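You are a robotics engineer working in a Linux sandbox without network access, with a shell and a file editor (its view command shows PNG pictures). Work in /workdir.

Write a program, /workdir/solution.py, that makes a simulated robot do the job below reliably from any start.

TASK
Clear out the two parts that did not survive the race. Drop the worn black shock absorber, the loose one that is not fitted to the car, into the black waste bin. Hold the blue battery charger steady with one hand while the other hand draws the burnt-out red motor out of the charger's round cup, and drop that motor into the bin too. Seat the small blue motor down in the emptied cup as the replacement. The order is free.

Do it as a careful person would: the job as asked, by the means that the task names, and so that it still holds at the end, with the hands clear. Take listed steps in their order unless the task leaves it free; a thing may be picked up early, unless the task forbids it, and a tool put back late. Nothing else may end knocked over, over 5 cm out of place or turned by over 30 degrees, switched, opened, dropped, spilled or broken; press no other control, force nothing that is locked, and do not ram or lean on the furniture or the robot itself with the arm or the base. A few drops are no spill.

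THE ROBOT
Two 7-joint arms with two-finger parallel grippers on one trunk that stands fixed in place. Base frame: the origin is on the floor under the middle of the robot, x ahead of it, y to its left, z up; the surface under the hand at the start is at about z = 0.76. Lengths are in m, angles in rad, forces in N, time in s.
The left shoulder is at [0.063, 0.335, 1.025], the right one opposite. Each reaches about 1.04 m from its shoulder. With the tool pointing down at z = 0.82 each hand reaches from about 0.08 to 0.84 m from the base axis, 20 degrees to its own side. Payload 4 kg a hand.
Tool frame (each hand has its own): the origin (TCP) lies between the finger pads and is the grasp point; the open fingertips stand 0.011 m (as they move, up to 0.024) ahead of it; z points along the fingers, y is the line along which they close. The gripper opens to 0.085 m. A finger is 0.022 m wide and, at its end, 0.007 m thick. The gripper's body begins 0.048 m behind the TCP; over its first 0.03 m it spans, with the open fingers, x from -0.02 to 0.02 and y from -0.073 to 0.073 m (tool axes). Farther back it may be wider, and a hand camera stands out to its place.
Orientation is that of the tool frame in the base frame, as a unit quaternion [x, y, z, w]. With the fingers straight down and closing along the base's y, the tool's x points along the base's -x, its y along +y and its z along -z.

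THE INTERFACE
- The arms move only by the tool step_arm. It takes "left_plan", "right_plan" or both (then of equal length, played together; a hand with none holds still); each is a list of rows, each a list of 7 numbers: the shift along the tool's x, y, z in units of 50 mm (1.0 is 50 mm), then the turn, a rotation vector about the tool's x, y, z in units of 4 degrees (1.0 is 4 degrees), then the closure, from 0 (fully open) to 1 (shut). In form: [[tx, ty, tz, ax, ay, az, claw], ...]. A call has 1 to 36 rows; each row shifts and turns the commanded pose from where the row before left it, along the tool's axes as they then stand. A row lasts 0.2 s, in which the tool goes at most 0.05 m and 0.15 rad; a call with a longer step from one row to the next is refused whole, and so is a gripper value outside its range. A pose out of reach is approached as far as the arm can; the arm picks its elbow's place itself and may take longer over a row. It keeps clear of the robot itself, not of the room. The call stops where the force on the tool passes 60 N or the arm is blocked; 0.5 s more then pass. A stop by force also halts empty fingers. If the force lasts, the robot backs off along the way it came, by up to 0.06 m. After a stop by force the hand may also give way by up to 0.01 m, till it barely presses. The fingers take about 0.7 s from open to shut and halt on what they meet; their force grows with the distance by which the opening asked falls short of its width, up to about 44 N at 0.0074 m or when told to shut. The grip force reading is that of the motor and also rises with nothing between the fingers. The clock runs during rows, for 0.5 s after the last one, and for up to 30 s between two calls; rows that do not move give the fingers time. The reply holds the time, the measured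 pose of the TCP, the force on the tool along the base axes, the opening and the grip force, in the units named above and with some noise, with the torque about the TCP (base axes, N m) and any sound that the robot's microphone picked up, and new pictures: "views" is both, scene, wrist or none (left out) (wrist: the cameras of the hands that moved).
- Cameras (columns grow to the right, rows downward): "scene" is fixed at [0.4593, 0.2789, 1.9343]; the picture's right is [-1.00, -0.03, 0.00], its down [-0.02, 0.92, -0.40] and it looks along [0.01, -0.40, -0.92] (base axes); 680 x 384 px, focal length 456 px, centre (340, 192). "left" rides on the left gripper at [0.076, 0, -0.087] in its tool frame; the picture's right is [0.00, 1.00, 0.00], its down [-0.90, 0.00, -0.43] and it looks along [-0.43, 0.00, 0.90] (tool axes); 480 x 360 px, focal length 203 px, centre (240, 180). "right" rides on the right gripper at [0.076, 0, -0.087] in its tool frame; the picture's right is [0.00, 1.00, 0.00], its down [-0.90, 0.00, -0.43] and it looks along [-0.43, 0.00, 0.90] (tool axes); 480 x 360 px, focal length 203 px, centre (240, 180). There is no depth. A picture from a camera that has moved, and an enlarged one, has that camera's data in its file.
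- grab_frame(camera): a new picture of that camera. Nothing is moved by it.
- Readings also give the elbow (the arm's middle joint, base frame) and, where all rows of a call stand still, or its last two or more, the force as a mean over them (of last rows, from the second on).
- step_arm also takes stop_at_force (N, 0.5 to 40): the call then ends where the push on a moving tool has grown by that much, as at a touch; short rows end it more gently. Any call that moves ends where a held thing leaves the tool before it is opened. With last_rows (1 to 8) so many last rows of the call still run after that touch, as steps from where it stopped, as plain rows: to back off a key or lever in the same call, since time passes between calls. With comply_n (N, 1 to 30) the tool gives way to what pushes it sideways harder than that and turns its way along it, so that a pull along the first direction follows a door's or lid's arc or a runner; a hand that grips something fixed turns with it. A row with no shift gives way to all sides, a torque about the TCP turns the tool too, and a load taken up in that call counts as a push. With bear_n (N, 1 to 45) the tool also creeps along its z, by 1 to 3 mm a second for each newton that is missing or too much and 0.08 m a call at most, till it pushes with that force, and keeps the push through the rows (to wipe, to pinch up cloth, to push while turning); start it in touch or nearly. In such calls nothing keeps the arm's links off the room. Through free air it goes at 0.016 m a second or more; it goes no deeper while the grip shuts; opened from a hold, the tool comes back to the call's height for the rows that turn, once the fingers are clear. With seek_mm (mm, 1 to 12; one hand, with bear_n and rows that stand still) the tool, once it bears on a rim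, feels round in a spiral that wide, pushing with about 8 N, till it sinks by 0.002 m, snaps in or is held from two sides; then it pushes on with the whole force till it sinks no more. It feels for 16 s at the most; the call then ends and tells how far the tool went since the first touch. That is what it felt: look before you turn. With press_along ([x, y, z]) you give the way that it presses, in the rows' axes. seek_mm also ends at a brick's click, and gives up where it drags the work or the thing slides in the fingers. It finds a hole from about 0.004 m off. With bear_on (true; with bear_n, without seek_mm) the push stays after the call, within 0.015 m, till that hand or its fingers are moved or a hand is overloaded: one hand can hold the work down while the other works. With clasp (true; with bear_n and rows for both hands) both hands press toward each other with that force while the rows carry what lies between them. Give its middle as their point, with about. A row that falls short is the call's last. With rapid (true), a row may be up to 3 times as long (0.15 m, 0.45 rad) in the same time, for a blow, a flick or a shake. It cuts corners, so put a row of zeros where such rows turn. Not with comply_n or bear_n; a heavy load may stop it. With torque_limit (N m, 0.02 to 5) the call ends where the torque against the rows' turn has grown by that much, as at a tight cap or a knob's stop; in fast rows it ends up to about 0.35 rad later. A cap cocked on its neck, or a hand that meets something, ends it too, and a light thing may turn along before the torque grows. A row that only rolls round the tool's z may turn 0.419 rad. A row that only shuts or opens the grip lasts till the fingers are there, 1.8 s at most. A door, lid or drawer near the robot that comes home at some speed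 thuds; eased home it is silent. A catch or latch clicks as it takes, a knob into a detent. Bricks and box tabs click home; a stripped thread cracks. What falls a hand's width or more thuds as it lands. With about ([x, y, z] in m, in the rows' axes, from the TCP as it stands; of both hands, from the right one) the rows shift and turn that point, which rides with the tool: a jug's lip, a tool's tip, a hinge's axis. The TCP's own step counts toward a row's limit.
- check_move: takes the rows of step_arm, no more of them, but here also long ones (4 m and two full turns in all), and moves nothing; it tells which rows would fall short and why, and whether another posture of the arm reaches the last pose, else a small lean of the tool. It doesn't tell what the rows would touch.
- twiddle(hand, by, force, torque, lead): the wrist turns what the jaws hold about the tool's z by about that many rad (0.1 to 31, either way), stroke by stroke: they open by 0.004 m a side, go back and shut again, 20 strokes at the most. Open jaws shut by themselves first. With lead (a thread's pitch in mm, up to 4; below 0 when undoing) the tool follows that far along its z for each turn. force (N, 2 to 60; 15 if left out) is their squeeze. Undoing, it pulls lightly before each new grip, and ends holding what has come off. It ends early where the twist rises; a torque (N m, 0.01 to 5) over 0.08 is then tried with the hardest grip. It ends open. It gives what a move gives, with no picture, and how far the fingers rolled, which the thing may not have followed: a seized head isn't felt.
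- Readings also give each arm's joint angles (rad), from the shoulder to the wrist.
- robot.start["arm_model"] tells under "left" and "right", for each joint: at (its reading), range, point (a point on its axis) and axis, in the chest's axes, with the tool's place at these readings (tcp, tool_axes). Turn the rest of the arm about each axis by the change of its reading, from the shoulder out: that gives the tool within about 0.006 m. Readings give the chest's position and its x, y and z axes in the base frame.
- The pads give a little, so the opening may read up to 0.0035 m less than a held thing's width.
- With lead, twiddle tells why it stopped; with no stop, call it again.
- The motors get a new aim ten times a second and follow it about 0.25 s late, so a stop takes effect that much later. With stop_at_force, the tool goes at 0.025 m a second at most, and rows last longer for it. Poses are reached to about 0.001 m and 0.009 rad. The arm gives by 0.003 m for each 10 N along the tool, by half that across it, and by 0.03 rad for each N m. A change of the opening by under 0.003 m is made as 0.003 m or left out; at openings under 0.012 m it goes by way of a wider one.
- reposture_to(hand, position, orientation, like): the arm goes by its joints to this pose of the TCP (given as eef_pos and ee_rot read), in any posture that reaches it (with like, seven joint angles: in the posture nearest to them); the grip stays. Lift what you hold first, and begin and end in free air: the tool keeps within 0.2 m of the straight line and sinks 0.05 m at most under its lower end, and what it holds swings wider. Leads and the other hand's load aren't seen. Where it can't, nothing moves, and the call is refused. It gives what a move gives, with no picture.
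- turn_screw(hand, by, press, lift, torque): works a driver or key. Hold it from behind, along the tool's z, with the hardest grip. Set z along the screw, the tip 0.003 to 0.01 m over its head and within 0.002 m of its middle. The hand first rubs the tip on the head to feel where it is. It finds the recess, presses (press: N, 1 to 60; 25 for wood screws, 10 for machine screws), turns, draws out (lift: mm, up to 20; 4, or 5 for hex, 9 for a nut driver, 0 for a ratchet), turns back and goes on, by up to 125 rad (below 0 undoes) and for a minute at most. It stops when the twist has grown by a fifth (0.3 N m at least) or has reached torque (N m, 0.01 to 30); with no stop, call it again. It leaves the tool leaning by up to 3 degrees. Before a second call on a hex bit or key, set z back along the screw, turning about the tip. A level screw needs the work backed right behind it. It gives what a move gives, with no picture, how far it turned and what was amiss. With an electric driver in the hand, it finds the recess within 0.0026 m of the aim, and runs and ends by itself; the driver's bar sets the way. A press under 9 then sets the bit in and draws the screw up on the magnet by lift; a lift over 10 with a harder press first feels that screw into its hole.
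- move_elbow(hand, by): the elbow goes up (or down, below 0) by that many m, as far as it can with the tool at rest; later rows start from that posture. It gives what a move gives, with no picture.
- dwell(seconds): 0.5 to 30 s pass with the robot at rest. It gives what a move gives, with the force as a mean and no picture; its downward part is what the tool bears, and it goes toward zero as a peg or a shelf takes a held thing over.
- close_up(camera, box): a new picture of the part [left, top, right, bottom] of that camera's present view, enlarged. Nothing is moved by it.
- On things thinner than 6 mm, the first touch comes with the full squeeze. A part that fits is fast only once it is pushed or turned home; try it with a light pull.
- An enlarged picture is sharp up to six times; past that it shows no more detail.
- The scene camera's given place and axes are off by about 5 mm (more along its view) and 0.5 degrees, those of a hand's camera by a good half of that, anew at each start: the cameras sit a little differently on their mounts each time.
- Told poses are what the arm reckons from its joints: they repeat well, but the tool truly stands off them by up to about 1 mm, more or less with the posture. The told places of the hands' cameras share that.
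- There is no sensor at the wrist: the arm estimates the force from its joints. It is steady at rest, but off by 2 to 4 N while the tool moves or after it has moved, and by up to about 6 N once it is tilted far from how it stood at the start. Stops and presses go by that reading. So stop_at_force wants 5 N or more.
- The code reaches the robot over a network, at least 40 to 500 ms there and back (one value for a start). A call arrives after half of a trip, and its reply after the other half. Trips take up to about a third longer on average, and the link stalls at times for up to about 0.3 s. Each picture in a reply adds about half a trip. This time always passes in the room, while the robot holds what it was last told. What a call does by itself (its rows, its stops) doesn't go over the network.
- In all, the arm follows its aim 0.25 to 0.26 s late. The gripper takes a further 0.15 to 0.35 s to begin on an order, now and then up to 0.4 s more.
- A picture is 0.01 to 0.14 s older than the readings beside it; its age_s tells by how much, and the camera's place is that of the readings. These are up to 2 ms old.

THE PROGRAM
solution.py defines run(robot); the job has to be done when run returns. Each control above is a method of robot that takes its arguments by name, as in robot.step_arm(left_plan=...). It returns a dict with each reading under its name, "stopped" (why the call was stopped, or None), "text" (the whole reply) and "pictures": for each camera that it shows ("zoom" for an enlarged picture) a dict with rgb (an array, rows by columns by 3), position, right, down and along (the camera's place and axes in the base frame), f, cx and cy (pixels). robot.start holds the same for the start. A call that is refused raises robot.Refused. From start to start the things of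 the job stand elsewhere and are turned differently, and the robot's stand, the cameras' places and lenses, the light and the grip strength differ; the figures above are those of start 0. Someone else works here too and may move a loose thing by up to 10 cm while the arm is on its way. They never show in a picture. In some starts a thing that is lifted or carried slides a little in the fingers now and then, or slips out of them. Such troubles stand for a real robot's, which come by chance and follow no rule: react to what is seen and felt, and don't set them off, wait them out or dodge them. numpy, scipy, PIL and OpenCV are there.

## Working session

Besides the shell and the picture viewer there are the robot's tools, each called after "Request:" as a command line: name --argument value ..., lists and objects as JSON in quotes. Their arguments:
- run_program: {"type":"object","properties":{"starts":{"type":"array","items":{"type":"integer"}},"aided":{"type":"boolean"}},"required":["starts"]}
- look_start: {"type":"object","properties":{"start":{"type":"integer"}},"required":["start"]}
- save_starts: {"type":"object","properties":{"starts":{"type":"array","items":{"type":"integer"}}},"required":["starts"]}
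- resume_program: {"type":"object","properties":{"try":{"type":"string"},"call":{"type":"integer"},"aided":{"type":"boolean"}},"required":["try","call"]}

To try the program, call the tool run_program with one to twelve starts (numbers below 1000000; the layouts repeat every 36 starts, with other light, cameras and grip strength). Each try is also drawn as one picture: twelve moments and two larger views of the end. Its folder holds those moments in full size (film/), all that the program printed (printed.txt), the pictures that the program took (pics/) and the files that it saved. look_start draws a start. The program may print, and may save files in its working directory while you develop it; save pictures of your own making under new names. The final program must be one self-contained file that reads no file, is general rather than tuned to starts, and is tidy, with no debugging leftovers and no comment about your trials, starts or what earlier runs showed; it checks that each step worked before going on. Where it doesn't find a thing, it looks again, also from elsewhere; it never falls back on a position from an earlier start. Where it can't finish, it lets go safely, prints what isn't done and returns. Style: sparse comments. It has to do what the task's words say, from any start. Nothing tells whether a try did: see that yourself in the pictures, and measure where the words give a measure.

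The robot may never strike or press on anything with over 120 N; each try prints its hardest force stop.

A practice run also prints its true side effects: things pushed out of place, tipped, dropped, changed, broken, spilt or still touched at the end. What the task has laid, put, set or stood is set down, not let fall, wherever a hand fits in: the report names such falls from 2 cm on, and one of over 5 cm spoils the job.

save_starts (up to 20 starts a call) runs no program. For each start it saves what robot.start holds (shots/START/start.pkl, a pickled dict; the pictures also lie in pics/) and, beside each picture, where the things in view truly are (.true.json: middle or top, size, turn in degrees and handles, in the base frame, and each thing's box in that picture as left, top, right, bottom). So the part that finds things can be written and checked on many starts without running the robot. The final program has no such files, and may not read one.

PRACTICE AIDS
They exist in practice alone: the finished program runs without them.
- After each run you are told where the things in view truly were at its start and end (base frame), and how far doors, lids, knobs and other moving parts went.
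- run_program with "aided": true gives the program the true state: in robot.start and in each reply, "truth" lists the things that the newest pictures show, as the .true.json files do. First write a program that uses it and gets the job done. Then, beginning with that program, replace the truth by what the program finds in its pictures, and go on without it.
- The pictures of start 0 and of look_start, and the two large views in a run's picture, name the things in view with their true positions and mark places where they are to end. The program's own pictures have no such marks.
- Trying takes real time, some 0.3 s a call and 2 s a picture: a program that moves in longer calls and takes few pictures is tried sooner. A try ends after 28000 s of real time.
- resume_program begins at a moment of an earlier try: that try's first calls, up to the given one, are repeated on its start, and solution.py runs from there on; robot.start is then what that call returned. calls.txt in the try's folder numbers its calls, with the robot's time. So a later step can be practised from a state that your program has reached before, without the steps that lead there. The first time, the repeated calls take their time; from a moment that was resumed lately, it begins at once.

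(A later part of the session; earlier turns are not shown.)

```bash
cd /workdir && cat dev/p1_model.py
```

```text
"""Bins the worn shock absorber and the red motor, and seats the blue motor in the charger's cup."""
import itertools

import cv2
import numpy as np
from scipy.sparse.csgraph import dijkstra
from scipy.spatial.transform import Rotation

HANDS = ("left", "right")
UP = np.array([0.0, 0.0, 1.0])
TABLE_Z, BOARD_Z, PLATE_Z = 0.76, 0.773, 0.765
OPEN = 0.085
CAMERA = np.array([0.076, 0.0, -0.087])
NAMES = {"red": "red motor", "blue": "blue motor", "shock": "shock absorber", "bin": "waste bin",
         "charger": "charger", "bench": "bench"}

BIN_RADIUS, BIN_FOOT_RADIUS, BIN_TOP = 0.12, 0.097, 1.03
MOTOR_RADIUS, MOTOR_BELL, MOTOR_CAN, MOTOR_SHAFT = 0.018, 0.012, 0.05, 0.066
SHOCK_RADIUS, SHOCK_LENGTH = 0.008, 0.061

# The charger, in its own frame.
DECK_Z, CUP_FLOOR_Z, CUP_RIM_Z, TRAY_RIM_Z = 0.8, 0.802, 0.82, 0.812
DECK = (-0.085, 0.085, -0.075, 0.075)
CUP, DIAL, KEY = np.array([[0.055, -0.022], [-0.045, -0.055], [0.005, -0.056]])
TRAY_WALLS = ((-0.075, 0.075, 0.008, 0.012), (-0.075, 0.075, 0.064, 0.068),
              (-0.075, -0.071, 0.008, 0.068), (0.071, 0.075, 0.008, 0.068))

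# The bench, in the frame of its pit board. Solids are (x0, x1, y0, y1, top).
TABLE = (-0.71, 0.13, -1.5, 0.585)
BOARD = (-0.137, 0.137, -0.17, 0.17)
PLATE = (-0.326, 0.12, -0.527, -0.179)
CAR = (-0.315, 0.065, -0.452, -0.24)
STAND = (0.045, 0.135, -0.14, 0.045)
FIXTURES = (
    (-0.046, 0.126, 0.191, 0.596, 1.06),  # drawer cabinet
    (0.054, 0.128, -0.136, 0.042, 0.83), (0.07, 0.112, -0.136, 0.042, 0.95),  # tool stand
    (-0.005, 0.06, -0.11, -0.03, 0.812), (-0.04, 0.0, -0.052, -0.022, 0.806),  # caliper
    (-0.069, -0.04, -0.035, -0.011, 0.806), (-0.032, 0.015, -0.136, -0.07, 0.78),
    (-0.275, -0.205, -0.43, -0.24, 0.826), (-0.012, 0.06, -0.452, -0.262, 0.826),  # car
    (-0.315, 0.065, -0.39, -0.28, 0.864), (-0.21, 0.0, -0.42, -0.25, 0.79),
    (-0.075, 0.04, -0.63, -0.57, 1.03), (-0.158, -0.112, -0.63, -0.585, 0.872),  # bottles
    (-0.25, -0.19, -0.632, -0.572, 0.82), (-0.41, -0.29, -0.72, -0.568, 0.784),  # cup, packs
    (-0.68, -0.465, -0.718, -0.548, 0.785), (-0.7, 0.13, -1.5, -0.74, 0.9),  # scale, far tools
    (-0.335, -0.195, 0.222, 0.365, 0.793), (-0.42, -0.365, 0.2, 0.428, 0.777),  # sponge, brush
)
LAMP_RING = (-0.068, -0.446, 0.11, 1.225, 1.265)
LAMP_ARM = ((0.06, -0.56, 0.77), (0.088, -0.601, 1.056), (0.2, -0.471, 1.27), (0.03, -0.455, 1.25))


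def unit(v):
    return v / np.linalg.norm(v, axis=-1, keepdims=True)


def turn(axis, angle):
    return Rotation.from_rotvec(np.multiply.outer(angle, axis)).as_matrix()


def heading(angle):
    return np.stack([np.cos(angle), np.sin(angle), np.zeros_like(angle)], -1)


def leaning(azimuth, tilt, roll=0.0):
    """Tool axes with the fingers tilted from straight down toward the azimuth, camera outward."""
    return turn(UP, azimuth) @ turn([0, -1, 0], tilt) @ np.diag([1.0, -1, -1]) @ turn(UP, roll)


def upright(x, y, z, yaw=0.0):
    """A pose is a position and a rotation."""
    return np.array([x, y, z]), turn(UP, yaw)


def yaw_of(pose):
    return np.arctan2(pose[1][1, 0], pose[1][0, 0])


def placed(pose, xy):
    return np.asarray(xy) @ pose[1][:2, :2].T + pose[0][:2]


def local(pose, points):
    return (points[..., :2] - pose[0][:2]) @ pose[1][:2, :2]


def ramp(x, zero, one):
    return np.clip((x - zero) / (one - zero), 0, 1)


def grid(*ranges):
    return [g.ravel() for g in np.meshgrid(*ranges, indexing="ij")]


def within(rect, xy, margin=0.0):
    x, y = xy[..., 0], xy[..., 1]
    return (x > rect[0] - margin) & (x < rect[1] + margin) & (y > rect[2] - margin) & (y < rect[3] + margin)


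def box(pose, x0, x1, y0, y1, top, bottom=0.7):
    middle = placed(pose, [(x0 + x1) / 2, (y0 + y1) / 2])
    return [*middle, yaw_of(pose), (x1 - x0) / 2, (y1 - y0) / 2, 0.0, bottom, top]


def post(xy, radius, top, bottom=0.7):
    return [xy[0], xy[1], 0.0, 0.0, 0.0, radius, bottom, top]


def distance_to(solids, points):
    """Distance from each point to the nearest of the upright boxes, posts and tubes (radius below 0)."""
    x, y, z = (np.ascontiguousarray(points[..., i], np.float32) for i in range(3))
    nearest = np.full(x.shape, 9.0, np.float32)
    for cx, cy, yaw, hx, hy, radius, bottom, top in np.asarray(solids, np.float32):
        c, s, dx, dy = np.cos(yaw), np.sin(yaw), x - cx, y - cy
        u, v = np.abs(c * dx + s * dy) - hx, np.abs(c * dy - s * dx) - hy
        side = np.sqrt(np.maximum(u, 0) ** 2 + np.maximum(v, 0) ** 2) + np.minimum(np.maximum(u, v), 0) - abs(radius)
        side = side if radius >= 0 else np.abs(side) - 0.012
        over = np.maximum(z - top, bottom - z)
        outside = np.sqrt(np.maximum(side, 0) ** 2 + np.maximum(over, 0) ** 2)
        np.minimum(nearest, outside + np.minimum(np.maximum(side, over), 0), out=nearest)
    return nearest


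def bench_solids(pose):
    solids = [box(pose, *TABLE, TABLE_Z), box(pose, *BOARD, BOARD_Z), box(pose, *PLATE, PLATE_Z)]
    solids += [box(pose, *fixture) for fixture in FIXTURES]
    solids.append(post(placed(pose, LAMP_RING[:2]), LAMP_RING[2], LAMP_RING[4], LAMP_RING[3]))
    for a, b in itertools.pairwise(np.array(LAMP_ARM)):
        solids += [post(placed(pose, p[:2]), 0.03, p[2] + 0.03, p[2] - 0.03) for p in np.linspace(a, b, 6)[1:]]
    return solids


def bin_solids(pose):
    return [post(pose[0], BIN_RADIUS + 0.004, BIN_TOP, 0.88), post(pose[0], 0.112, 0.88, 0.82), post(pose[0], 0.104, 0.82)]


def bin_wall_solids(pose):
    return [post(pose[0], -0.117, BIN_TOP + 0.005, 0.97), post(pose[0], -0.112, 0.97, 0.9), post(pose[0], -0.106, 0.9)]


def charger_solids(pose):
    return [box(pose, *DECK, DECK_Z), *(box(pose, *wall, TRAY_RIM_Z) for wall in TRAY_WALLS),
            post(placed(pose, CUP), 0.024, CUP_RIM_Z), post(placed(pose, DIAL), 0.014, 0.82),
            post(placed(pose, KEY), 0.012, 0.81)]


def motor_solids(pose):
    base, axis = pose[0], pose[1][:, 2]
    if axis[2] > 0.95:
        return [post(base, MOTOR_RADIUS, base[2] + MOTOR_CAN), post(base, 0.005, base[2] + MOTOR_SHAFT)]
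    level, run = upright(*base, np.arctan2(axis[1], axis[0])), np.hypot(*axis[:2])
    top = base[2] + MOTOR_RADIUS * run + max(0, axis[2]) * MOTOR_CAN
    return [box(level, 0, MOTOR_CAN * run, -MOTOR_RADIUS, MOTOR_RADIUS, top - 0.008),
            box(level, 0, MOTOR_CAN * run, -0.012, 0.012, top)]


def shock_solids(pose):
    return [post(pose[0] + pose[1][:, 2] * along, radius, pose[0][2] + radius) for along, radius in
            ((-0.027, 0.003), (-0.016, 0.008), (-0.008, 0.007), (0, 0.007), (0.008, 0.007), (0.014, 0.007), (0.027, 0.003))]


SOLIDS = {"bench": bench_solids, "bin": bin_solids, "charger": charger_solids,
          "red": motor_solids, "blue": motor_solids, "shock": shock_solids}


def tip_reach(width):
    """How far the fingertips stand ahead of the TCP at this opening."""
    return np.sqrt(0.0575 ** 2 - (0.037 - (OPEN - width) / 2) ** 2) - 0.033


def hand_balls(width):
    """The hand as balls (x, y, z, radius, wanted clearance) in the tool frame."""
    half, tip, swing = width / 2, tip_reach(width), 0.8 * (1 - width / OPEN)
    knuckle = np.array([0.0306 + 0.0315 * np.cos(swing), -0.092 + 0.0315 * np.sin(swing)])
    joint = np.array([half + 0.024, tip - 0.052])
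    finger = [(x, half + 0.004, tip - back, 0.004, 0.0) for x in (-0.007, 0.007) for back in (0.004, 0.014)]
    finger += [(x, half + 0.007, tip - 0.028, 0.008, 0.002) for x in (-0.005, 0.005)]
    finger += [(0, half + 0.011, tip - 0.046, 0.014, 0.003), (0, 0.02, -0.072, 0.025, 0.004)]
    finger += [(0, *p, 0.011, 0.004) for p in (joint, (joint + knuckle) / 2, knuckle)]
    balls = finger + [(x, -y, z, r, c) for x, y, z, r, c in finger]
    balls += [(0, 0, z, 0.042, 0.008) for z in (-0.127, -0.165, -0.2, -0.235, -0.27)]
    balls += [(-0.04, 0, -0.102, 0.025, 0.006), (0.081, 0, -0.101, 0.022, 0.006)]
    balls += [(0.064, y, -0.156, 0.021, 0.008) for y in (-0.03, 0, 0.03)]
    return np.array(balls)


class Arm:
    """Kinematics of one arm, for many postures at once."""

    def __init__(self, model, chest, axes):
        self.at, self.limits = np.array(model["at"]), np.array(model["range"])
        self.points = np.array(model["point"]) @ axes + chest
        self.axes = unit(np.array(model["axis"]) @ axes)
        self.tcp = np.array(model["tcp"]) @ axes + chest
        self.tool = Rotation.from_matrix((np.array(model["tool_axes"]) @ axes).T).as_matrix()
        self.skew = np.cross(np.eye(3)[None], self.axes[:, None])
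        self.shoulder = self.points[1]

    def forward(self, q):
        """TCP, tool axes, joint points and joint axes."""
        angle = (np.atleast_2d(q) - self.at)[..., None, None]
        spins = np.eye(3) + np.sin(angle) * self.skew + (1 - np.cos(angle)) * (self.skew @ self.skew)
        points, axes = np.empty((2, len(angle), 7, 3))
        points[:, 0], axes[:, 0], frame = self.points[0], self.axes[0], spins[:, 0]
        for j in range(1, 7):
            points[:, j] = points[:, j - 1] + frame @ (self.points[j] - self.points[j - 1])
            axes[:, j] = frame @ self.axes[j]
            frame = frame @ spins[:, j]
        return points[:, 6] + frame @ (self.tcp - self.points[6]), frame @ self.tool, points, axes

    def inverse(self, q, position, rotation, rounds, damping=1e-5):
        """Least joint motion from q toward the poses, as the robot does it; also tells which are reached."""
        for done in range(rounds + 1):
            p, r, points, axes = self.forward(q)
            twist = Rotation.from_matrix(rotation @ r.transpose(0, 2, 1)).as_rotvec()
            error = np.hstack([position - p, twist])
            if done == rounds:
                return q, (np.linalg.norm(error[:, :3], axis=1) < 0.001) & (np.linalg.norm(twist, axis=1) < 0.01)
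            jt = np.concatenate([np.cross(axes, p[:, None] - points), axes], 2)
            step = (jt @ np.linalg.solve(jt.transpose(0, 2, 1) @ jt + damping * np.eye(6), error[..., None]))[..., 0]
            step *= np.minimum(1, 0.5 / (np.abs(step).max(1, keepdims=True) + 1e-9))
            q = np.clip(q + step, *self.limits.T)

    def postures(self, position, rotation, swivels=(-0.8, 0.0, 0.8)):
        """Elbow-up postures that reach the poses, and the index of the pose that each belongs to."""
        wrist = position - 0.31 * rotation[:, :, 2] - self.shoulder
        span = np.linalg.norm(wrist, axis=1)
        near = np.flatnonzero((span < 0.732) & (span > 0.26))
        if not len(near):
            return np.empty((0, 7)), near
        index = np.repeat(near, 2 * len(swivels))
        swivel = np.tile(np.repeat(swivels, 2), len(near))
        wrist, span = wrist[index], span[index]
        line = wrist / span[:, None]
        side = unit(np.cross(line, UP))
        out = np.cross(side, line) * np.cos(swivel)[:, None] + side * np.sin(swivel)[:, None]
        along = (0.4208 ** 2 - 0.3143 ** 2 + span ** 2) / (2 * span)
        elbow = line * along[:, None] + out * np.sqrt(0.4208 ** 2 - along ** 2)[:, None]
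        q = np.tile([0.0, 0.6, 0.0, 1.0, 0.0, 1.0, 0.0], (len(index), 1))
        q[1::2, 5] = -1.0
        links = (unit(elbow), unit(wrist - elbow), rotation[index, :, 2])
        for j, link in zip((0, 2, 4), links):
            for k in (j, j + 1):
                _, r, points, axes = self.forward(q)
                now = r[:, :, 2] if j == 4 else points[:, j + 3] - points[:, j + 1]
                q[:, k] += angle_about(axes[:, k], now, link)
        _, r, _, axes = self.forward(q)
        q[:, 6] += angle_about(axes[:, 6], r[:, :, 0], rotation[index, :, 0])
        q = np.clip((q + np.pi) % (2 * np.pi) - np.pi, *self.limits.T)
        q, reached = self.inverse(q, position[index], rotation[index], 5, 1e-4)
        return q[reached], index[reached]

    def follow(self, q, positions, rotations):
        """Postures (posture, step, joint) along tool paths, and which paths can be followed."""
        trail, good = [], np.ones(len(q), bool)
        for k in range(positions.shape[1]):
            after, reached = self.inverse(q, positions[:, k], rotations[:, k], 2)
            good &= reached & (np.abs(after - q).max(1) < 0.45)
            q = after
            trail.append(q)
        return np.stack(trail, 1), good

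    def slack(self, q):
        """Distance from the nearest joint limit."""
        return np.minimum(q - self.limits[:, 0], self.limits[:, 1] - q).min(-1)

    def body(self, q, balls):
        """Centres, radii and wanted clearances of the balls that stand for the arm and its hand."""
        p, r, points, _ = self.forward(q)
        shoulder, elbow, wrist = points[:, 1, None], points[:, 3, None], points[:, 5, None]
        upper = shoulder + (elbow - shoulder) * np.linspace(0.2, 1, 8)[:, None]
        fore = elbow + (wrist - elbow) * np.linspace(0.15, 1, 7)[:, None]
        hand = p[:, None] + balls[:, :3] @ r.transpose(0, 2, 1)
        radii = np.r_[[0.053] * 6, 0.058, 0.066, 0.056, [0.046] * 4, 0.05, 0.056, balls[:, 3]]
        return np.concatenate([upper, fore, hand], 1), radii, np.r_[[0.012] * 15, balls[:, 4]]


def angle_about(axis, a, b):
    a, b = (v - axis * (v * axis).sum(-1, keepdims=True) for v in (a, b))
    return np.arctan2((np.cross(a, b) * axis).sum(-1), (a * b).sum(-1))


def gap_between(centres, radii, other, other_radii):
    """Least distance between each of many sets of balls and one other set."""
    a, b = centres.astype(np.float32), other.astype(np.float32)
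    square = (a * a).sum(-1)[..., None] + (b * b).sum(-1) - 2 * a @ b.T
    return ((np.sqrt(np.maximum(square, 0)) - other_radii.astype(np.float32)).min(-1) - radii).min(-1)
```

```bash
cd /workdir && cat dev/p2_pilot.py; cat dev/harness.py
```

```text
class Trouble(Exception):
    """A step that did not work; it may be tried anew."""


class NoWay(Trouble):
    """No clear move was found, and none was made."""


class Missing(Trouble):
    """A thing was searched for in vain."""


class Upset(Trouble):
    """The thing was moved, or has slipped out of the fingers."""


def other(hand):
    return HANDS[hand == "left"]


def between(p0, r0, p1, r1, shares):
    """Poses (pose, step) at these shares of the straight way from one pose to another."""
    p0, p1 = np.broadcast_arrays(np.atleast_2d(p0), np.atleast_2d(p1))
    r0, r1 = (np.array(np.broadcast_to(r, (len(p0), 3, 3))) for r in (r0, r1))
    twist = Rotation.from_matrix(r0.transpose(0, 2, 1) @ r1).as_rotvec()[:, None] * shares[:, None]
    turned = Rotation.from_rotvec(twist.reshape(-1, 3)).as_matrix().reshape(len(p0), -1, 3, 3)
    return p0[:, None] + (p1 - p0)[:, None] * shares[:, None], r0[:, None] @ turned


def joint_line(a, b):
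    return np.linspace(a, b, int(np.max(np.abs(b - a) * [1, 1, 0.8, 0.8, 0.5, 0.5, 0.2]) / 0.025) + 2)


class Pilot:
    """Moves the arms clear of the room and of each other."""

    def __init__(self, robot):
        self.robot, self.state = robot, robot.start
        chest, axes = np.array(self.state["chest position"]), np.array(self.state["chest axes"])
        self.arms = {h: Arm(robot.start["arm_model"][h], chest, axes) for h in HANDS}
        self.aim = {h: self.pose(h) for h in HANDS}
        self.claw = dict.fromkeys(HANDS, 0.0)
        self.load = {h: np.empty((0, 5)) for h in HANDS}
        self.busy = None
        self.trunk = [post(self.arms[h].points[0], 0.045, 1.0) for h in HANDS]
        self.trunk += [post(chest[:2] - [0.08, 0], 0.05, 1.9), post(chest[:2] - [0.03, 0], 0.13, 1.9, 1.58)]
        self.random = np.random.default_rng(0)

    def pose(self, hand):
        return np.array(self.state[hand + "_eef_pos"]), Rotation.from_quat(self.state[hand + "_ee_rot"]).as_matrix()

    def joints(self, hand):
        return np.array(self.state[hand + "_joint angles"])

    def width(self, hand):
        return float(np.clip(self.state[hand + "_width"], 0, OPEN))

    def force(self, hand):
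        return np.array(self.state[hand + "_force"])

    def balls(self, hand):
        return np.vstack([hand_balls(self.width(hand)), self.load[hand]])

    def body(self, hand, q=None):
        return self.arms[hand].body(self.joints(hand) if q is None else q, self.balls(hand))

    def clearance(self, hand, q, solids, balls=None, both=None):
        """Room to spare in each posture. The other arm counts when it is busy, or as told."""
        flat = np.reshape(q, (-1, 7))
        centres, radii, wanted = self.arms[hand].body(flat, self.balls(hand) if balls is None else balls)
        spare = (distance_to(solids, centres) - radii - wanted).min(1)
        spare = np.minimum(spare, (distance_to(self.trunk, centres[:, 8:]) - radii[8:]).min(1) - 0.02)
        if self.busy == other(hand) if both is None else both:
            mate, mate_radii, _ = self.body(other(hand))
            spare = np.minimum(spare, gap_between(centres, radii, mate[0], mate_radii) - 0.012)
        return spare.reshape(np.shape(q)[:-1])

    def call(self, tool, **arguments):
        try:
            reply = getattr(self.robot, tool)(**arguments)
        except self.robot.Refused as refusal:
            raise NoWay(f"{tool} was refused: {refusal}") from None
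        if "left_eef_pos" in reply:
            self.state = reply
        return reply

    def rows(self, hand, positions, rotations, **options):
        """Steps through the poses, a row each. Returns why it stopped early, if it did."""
        for first in range(0, len(positions), 36):
            (p, r), plan = self.aim[hand], []
            for p1, r1 in zip(positions[first:first + 36], rotations[first:first + 36]):
                twist = np.degrees(Rotation.from_matrix(r.T @ r1).as_rotvec()) / 4
                plan.append([float(v) for v in (*(r.T @ (p1 - p) / 0.05), *twist, self.claw[hand])])
                p, r = p1, r1
            stopped = self.call("step_arm", **{hand + "_plan": plan}, views="none", **options)["stopped"]
            short = "short" in self.state["text"]
            self.aim[hand] = self.pose(hand) if stopped or short or "bear_n" in options else (p, r)
            if stopped:
                return stopped
        return None

    def glide(self, hand, stations, pace=0.03, **options):
        """Straight moves through (position, rotation) stations, eased at their ends."""
        positions, rotations = [], []
        for (p0, r0), (p1, r1) in itertools.pairwise([self.aim[hand], *stations]):
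            length = max(np.linalg.norm(p1 - p0) / pace, Rotation.from_matrix(r0.T @ r1).magnitude() / 0.11)
            count = int(1.3 * length) + 1
            shares = np.arange(1, count + 1) / count
            p, r = between(p0, r0, p1, r1, shares - 0.3 * np.sin(2 * np.pi * shares) / (2 * np.pi))
            positions += list(p[0])
            rotations += list(r[0])
        return self.rows(hand, positions, rotations, **options)

    def shift(self, hand, by, pace=0.03, **options):
        return self.glide(hand, [(self.aim[hand][0] + by, self.aim[hand][1])], pace, **options)

    def stay(self, hand, count=1, **options):
        return self.rows(hand, [self.aim[hand][0]] * count, [self.aim[hand][1]] * count, **options)

    def grip(self, hand, width):
        self.claw[hand] = float(1 - width / OPEN)
        self.stay(hand)
        return self.width(hand)

    def bear(self, hand, force, count=4, **options):
        down = [float(v) for v in self.aim[hand][1].T @ -UP]
        return self.stay(hand, count, bear_n=force, press_along=down, **options)

    def route(self, hand, goal, solids, both):
        """Joint-space corners of a clear way to the goal posture, or None."""
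        arm, start = self.arms[hand], self.joints(hand)
        nodes = start + (goal - start) * self.random.uniform(0, 1, (900, 1))
        nodes += self.random.normal(size=nodes.shape) * self.random.uniform(0.05, 0.7, (900, 1))
        nodes[:, 1] -= self.random.uniform(0, 0.4, 900)
        nodes = nodes[arm.slack(nodes) > 0.1]
        room = self.clearance(hand, nodes, solids, both=both)
        ends = self.clearance(hand, [start, goal], solids, both=both)
        for margin in (0.035, 0.015, 0.0):
            corners = np.vstack([start, goal, nodes[room > margin + 0.01][:250]])
            cost = np.linalg.norm((corners[:, None] - corners) * [1, 1, 0.7, 0.7, 0.4, 0.4, 0.2], axis=2) + 0.15
            tried = {}
            for _ in range(120):
                before = dijkstra(cost, indices=1, return_predecessors=True)[1]
                if before[0] < 0:
                    break
                way = [0]
                while way[-1] != 1:
                    way.append(before[way[-1]])
                for edge in itertools.pairwise(way):
                    if edge not in tried:
                        line = joint_line(*corners[list(edge)])
                        off = np.linalg.norm(line[:, None] - corners[:2], axis=2)
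                        wanted = np.minimum(margin, (ends - 0.003 + 0.04 * off).min(1))
                        tried[edge] = np.all(self.clearance(hand, line, solids, both=both) >= wanted)
                    if not tried[edge]:
                        cost[edge] = cost[edge[::-1]] = 0
                        break
                else:
                    return corners[way]
        return None

    def swing(self, hand, a, b, depth=0):
        """Goes from posture a to b by the joints, in halves where that is too wide a move for one call."""
        p, r, _, _ = self.arms[hand].forward(np.linspace(a, b, 15))
        stray = np.linalg.norm(p - np.linspace(p[0], p[-1], 15), axis=1).max()
        if depth == 4 or (stray < 0.1 and p[:, 2].min() > min(p[0, 2], p[-1, 2]) - 0.03):
            try:
                stopped = self.call("reposture_to", hand=hand, position=p[-1].tolist(), like=b.tolist(),
                                    orientation=Rotation.from_matrix(r[-1]).as_quat().tolist())["stopped"]
            except NoWay:
                if depth == 4:
                    raise
            else:
                self.aim[hand] = self.pose(hand) if stopped else (p[-1], r[-1])
                if stopped:
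                    raise Trouble(f"the {hand} arm was stopped: {stopped}")
                return
        self.swing(hand, a, (a + b) / 2, depth + 1)
        self.swing(hand, (a + b) / 2, b, depth + 1)

    def travel(self, hand, goal, solids, then=()):
        """Goes to a posture through free air; the other arm makes way for that and for the postures in then."""
        ahead = np.reshape([goal, *then], (-1, 7))
        way = None
        if self.busy == other(hand) or self.clearance(hand, ahead, solids[:0], both=True).min() > 0.05:
            way = self.route(hand, goal, solids, True)
        if way is None and self.busy is None:
            way = self.route(hand, goal, solids, False)
            if way is not None:
                swept = np.vstack([joint_line(a, b) for a, b in itertools.pairwise(way)] + [ahead])
                self.make_way(other(hand), swept, solids)
        if way is None:
            raise NoWay(f"there is no clear way for the {hand} arm")
        for a, b in itertools.pairwise(way):
            self.swing(hand, a, b)

    def make_way(self, hand, swept, solids):
        """Parks this arm, if it is in the way of the postures that the other one is going to pass."""
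        mate, radii, _ = self.body(other(hand), swept[np.linspace(0, len(swept) - 1, 24).astype(int)])
        mate = mate.reshape(-1, 3), np.tile(radii, 24)
        if gap_between(*self.body(hand)[:2], *mate)[0] < 0.04:
            self.park(hand, solids, mate)

    def park(self, hand, solids, mate=None):
        """Raises the hand beside its shoulder, away from the other arm or from the balls in mate."""
        arm, side = self.arms[hand], 1 if hand == "left" else -1
        if mate is None:
            centres, radii, _ = self.body(other(hand))
            mate = centres[0], radii
        bearing, reach, height, spin, tilt = grid(side * np.radians(np.arange(-20, 121, 20)), [0.28, 0.38], [1.2, 1.3, 1.4],
                                                  np.radians([-120, -60, 0, 60, 120]), [0, 0.6])
        spots = arm.shoulder * [1, 1, 0] + heading(bearing) * (reach + 0.3 * tilt)[:, None] + UP * height[:, None]
        q, _ = arm.postures(spots, leaning(bearing, tilt, spin), (0.0, -0.6 * side, 0.6 * side))
        room = np.minimum(gap_between(*self.body(hand, q)[:2], *mate), self.clearance(hand, q, solids, both=True))
        merit = 20 * np.minimum(room, 0.12) - np.linalg.norm((q - self.joints(hand)) * 0.5, axis=1)
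        for k in [k for k in np.argsort(-merit) if room[k] > 0.025 and arm.slack(q[k]) > 0.1][:40:8]:
            way = self.route(hand, q[k], solids, True)
            if way is not None:
                for a, b in itertools.pairwise(way):
                    self.swing(hand, a, b)
                return
        raise NoWay(f"the {hand} arm cannot make way")


import pickle, time, traceback, functools
DBG = open("dbg.txt", "w")
LOG = []
def dbg(*a): print(*a, file=DBG, flush=True)
def _f(v, k=3): return "[" + " ".join(f"{x:.{k}f}" for x in np.ravel(v)) + "]"
def _desc(r):
    z = r.rotation[:, 2]
    return f"{r.hand[0]} {_f(r.position)} az{np.degrees(np.arctan2(z[1], z[0])):.0f} t{np.degrees(np.arccos(min(1, -z[2]))):.0f}{'v' if r.rotation[2, 0] < -0.05 else ''} w{r.width * 1000:.0f} m{r.merit:.1f}"
_run = run
_S = {"truth": {}, "pics": 0, "depth": 0}
def _wrap(cls, name, show=lambda *a, **k: "", res=None):
    f = getattr(cls, name)
    @functools.wraps(f)
    def g(self, *a, **k):
        pilot = getattr(self, "pilot", self)
        dbg(" " * _S["depth"] + f"{name} {show(*a, **k)} t={pilot.state['t']:.0f}")
        _S["depth"] += 1
        try:
            r = f(self, *a, **k)
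            if res: dbg(" " * _S["depth"] + "->", res(self, r, *a))
            return r
        except Trouble as e:
            if not hasattr(e, "told"): dbg(" " * _S["depth"] + "!!", type(e).__name__, e); e.told = 1
            raise
        finally:
            _S["depth"] -= 1
    setattr(cls, name, g)
def _err(name, pose):
    T = _S["truth"]
    key = {"bin": "waste bin", "charger": "battery charger", "shock": "shock absorber"}.get(name, "electric motor")
    c = pose[0] + (pose[1][:, 2] * 0.027 if name in ("red", "blue") else 0)
    ts = T.get(key)
    s = f"{_f(c)} " + (f"yaw{np.degrees(yaw_of(pose)):.0f}" if name in ("bin", "charger") else f"ax{_f(pose[1][:, 2], 2)}")
    if not ts: return s
    t = min(ts, key=lambda t: np.linalg.norm(c - t["centre"]))
    e = (c - t["centre"]) * 1000
    return s + f" err{_f(e[:2] if name in ('bin', 'charger') else e, 1)} true yaw{t['yaw']:.0f} tilt{t['tilt']:.0f}"
_call = Pilot.call
def _loud(self, tool, **a):
    try:
        r = _call(self, tool, **a)
    except NoWay as e:
        dbg("REFUSED", e, {k: _f(v) for k, v in a.items() if k in ("position", "like")}, [_f(self.joints(h)) for h in HANDS])
        raise
    if r.get("pictures"):
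        _S["pics"] += 1
        for cam, pic in r["pictures"].items():
            LOG.append(dict(n=_S["pics"], cam=a.get("camera"), zoom=cam == "zoom", pic=pic, truth=r.get("truth"), known=dict(_S["job"].sight.known), load=dict(self.load),
                            held=(_S["job"].hand, _S["job"].held, _S["job"].grasp), state={k: v for k, v in self.state.items() if k not in ("pictures", "text", "truth")}))
        now = {}
        for t in r.get("truth") or []:
            if "centre" in t: now.setdefault(t["name"], []).append(t)
        _S["truth"].update(now)
    extra = [l for l in r["text"].split("\n") if l and not l.startswith(("left_", "right_", "chest", "t:", "truth", "left joints", "right joints")) and "cx and cy" not in l]
    extra = [l[:170] for l in extra if "taken" not in l]
    if extra and not r.get("pictures"): dbg(" " * _S["depth"] + "#", tool, self.state["t"], extra)
    return r
Pilot.call = _loud
for _n in ("discard", "pick_up", "close_in"): _wrap(Job, _n, lambda n, *a: n)
for _n in ("seat_blue", "draw_red", "throw_away", "put_down", "hover"): _wrap(Job, _n)
_wrap(Job, "carry", res=lambda s, r, *a: f"{_f(s.pilot.aim[s.hand][0])} tilt {np.degrees(np.arccos(-s.pilot.aim[s.hand][1][2, 2].clip(-1, 1))):.0f}")
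_wrap(Job, "lower_into_bin", res=lambda s, r, *a: _f(s.pilot.aim[s.hand][0]))
_wrap(Job, "lower_into_cup", res=lambda s, r, *a: f"{r} base {_f(s.pilot.pose(s.hand)[0] + s.pilot.pose(s.hand)[1] @ s.grasp[0], 4)} F{_f(s.pilot.force(s.hand), 1)}")
_wrap(Job, "pinch", lambda n, r, *a: _desc(r), lambda s, _, n, r, *a: f"width {s.pilot.width(r.hand):.4f}")
_wrap(Job, "come_to", lambda r: _desc(r))
_wrap(Pilot, "park", lambda h, *a: h)
_wrap(Sight, "search", lambda n: n)
_wrap(Sight, "orient", res=lambda s, r: f"bench {_f(s.known['bench'][0])} {np.degrees(yaw_of(s.known['bench'])):.0f} " + " ".join(_err(n, p) for n, p in s.known.items() if n != "bench"))
_wrap(Sight, "look_down_on", lambda p: _f(p), lambda s, r, *a: r)
_wrap(Sight, "in_hand", res=lambda s, r, h, n, g, v: f"pic{_S['pics']} moved {_f((r[0] - g[0]) * 1000, 1)} " + _err(n, (s.pilot.pose(h)[0] + s.pilot.pose(h)[1] @ r[0], s.pilot.pose(h)[1] @ r[1])))
_note, _forget, _detect, _review = Sight.note, Sight.forget, Sight.detect, Sight.review
def _n(self, name, pose): dbg(" " * _S["depth"] + f"= {name} pic{_S['pics']}", _err(name, pose)); _note(self, name, pose)
def _g(self, name):
    if name in self.known: dbg(" " * _S["depth"] + f"forget {name} pic{_S['pics']}")
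    _forget(self, name)
def _d(self, name, hand, view):
    r = _detect(self, name, hand, view)
    if not r: dbg(" " * _S["depth"] + f"NOT SEEN {name} pic{_S['pics']}")
    return r
def _r(self, view, but):
    _review(self, view, but)
    if len(self.lumps): dbg(" " * _S["depth"] + f"lumps {len(self.lumps)} {_f(self.lumps.min(0))} {_f(self.lumps.max(0))} cords {len(self.cords)}")
Sight.note, Sight.forget, Sight.detect, Sight.review = _n, _g, _d, _r
_init = Job.__init__
def _i(self, robot): _init(self, robot); _S["job"] = self
Job.__init__ = _i
def run(robot):
    try:
        _run(robot)
    except Exception:
        dbg(traceback.format_exc()); print("CRASH", traceback.format_exc()[-300:])
    finally:
        s = _S["job"].sight
        dbg("end t", _S["job"].pilot.state["t"], "cpu", round(time.process_time()))
        pickle.dump(dict(log=LOG, white=s.white, mount=s.mount, start={k: v for k, v in robot.start.items() if k != "pictures"}), open("log.pkl", "wb"))
```

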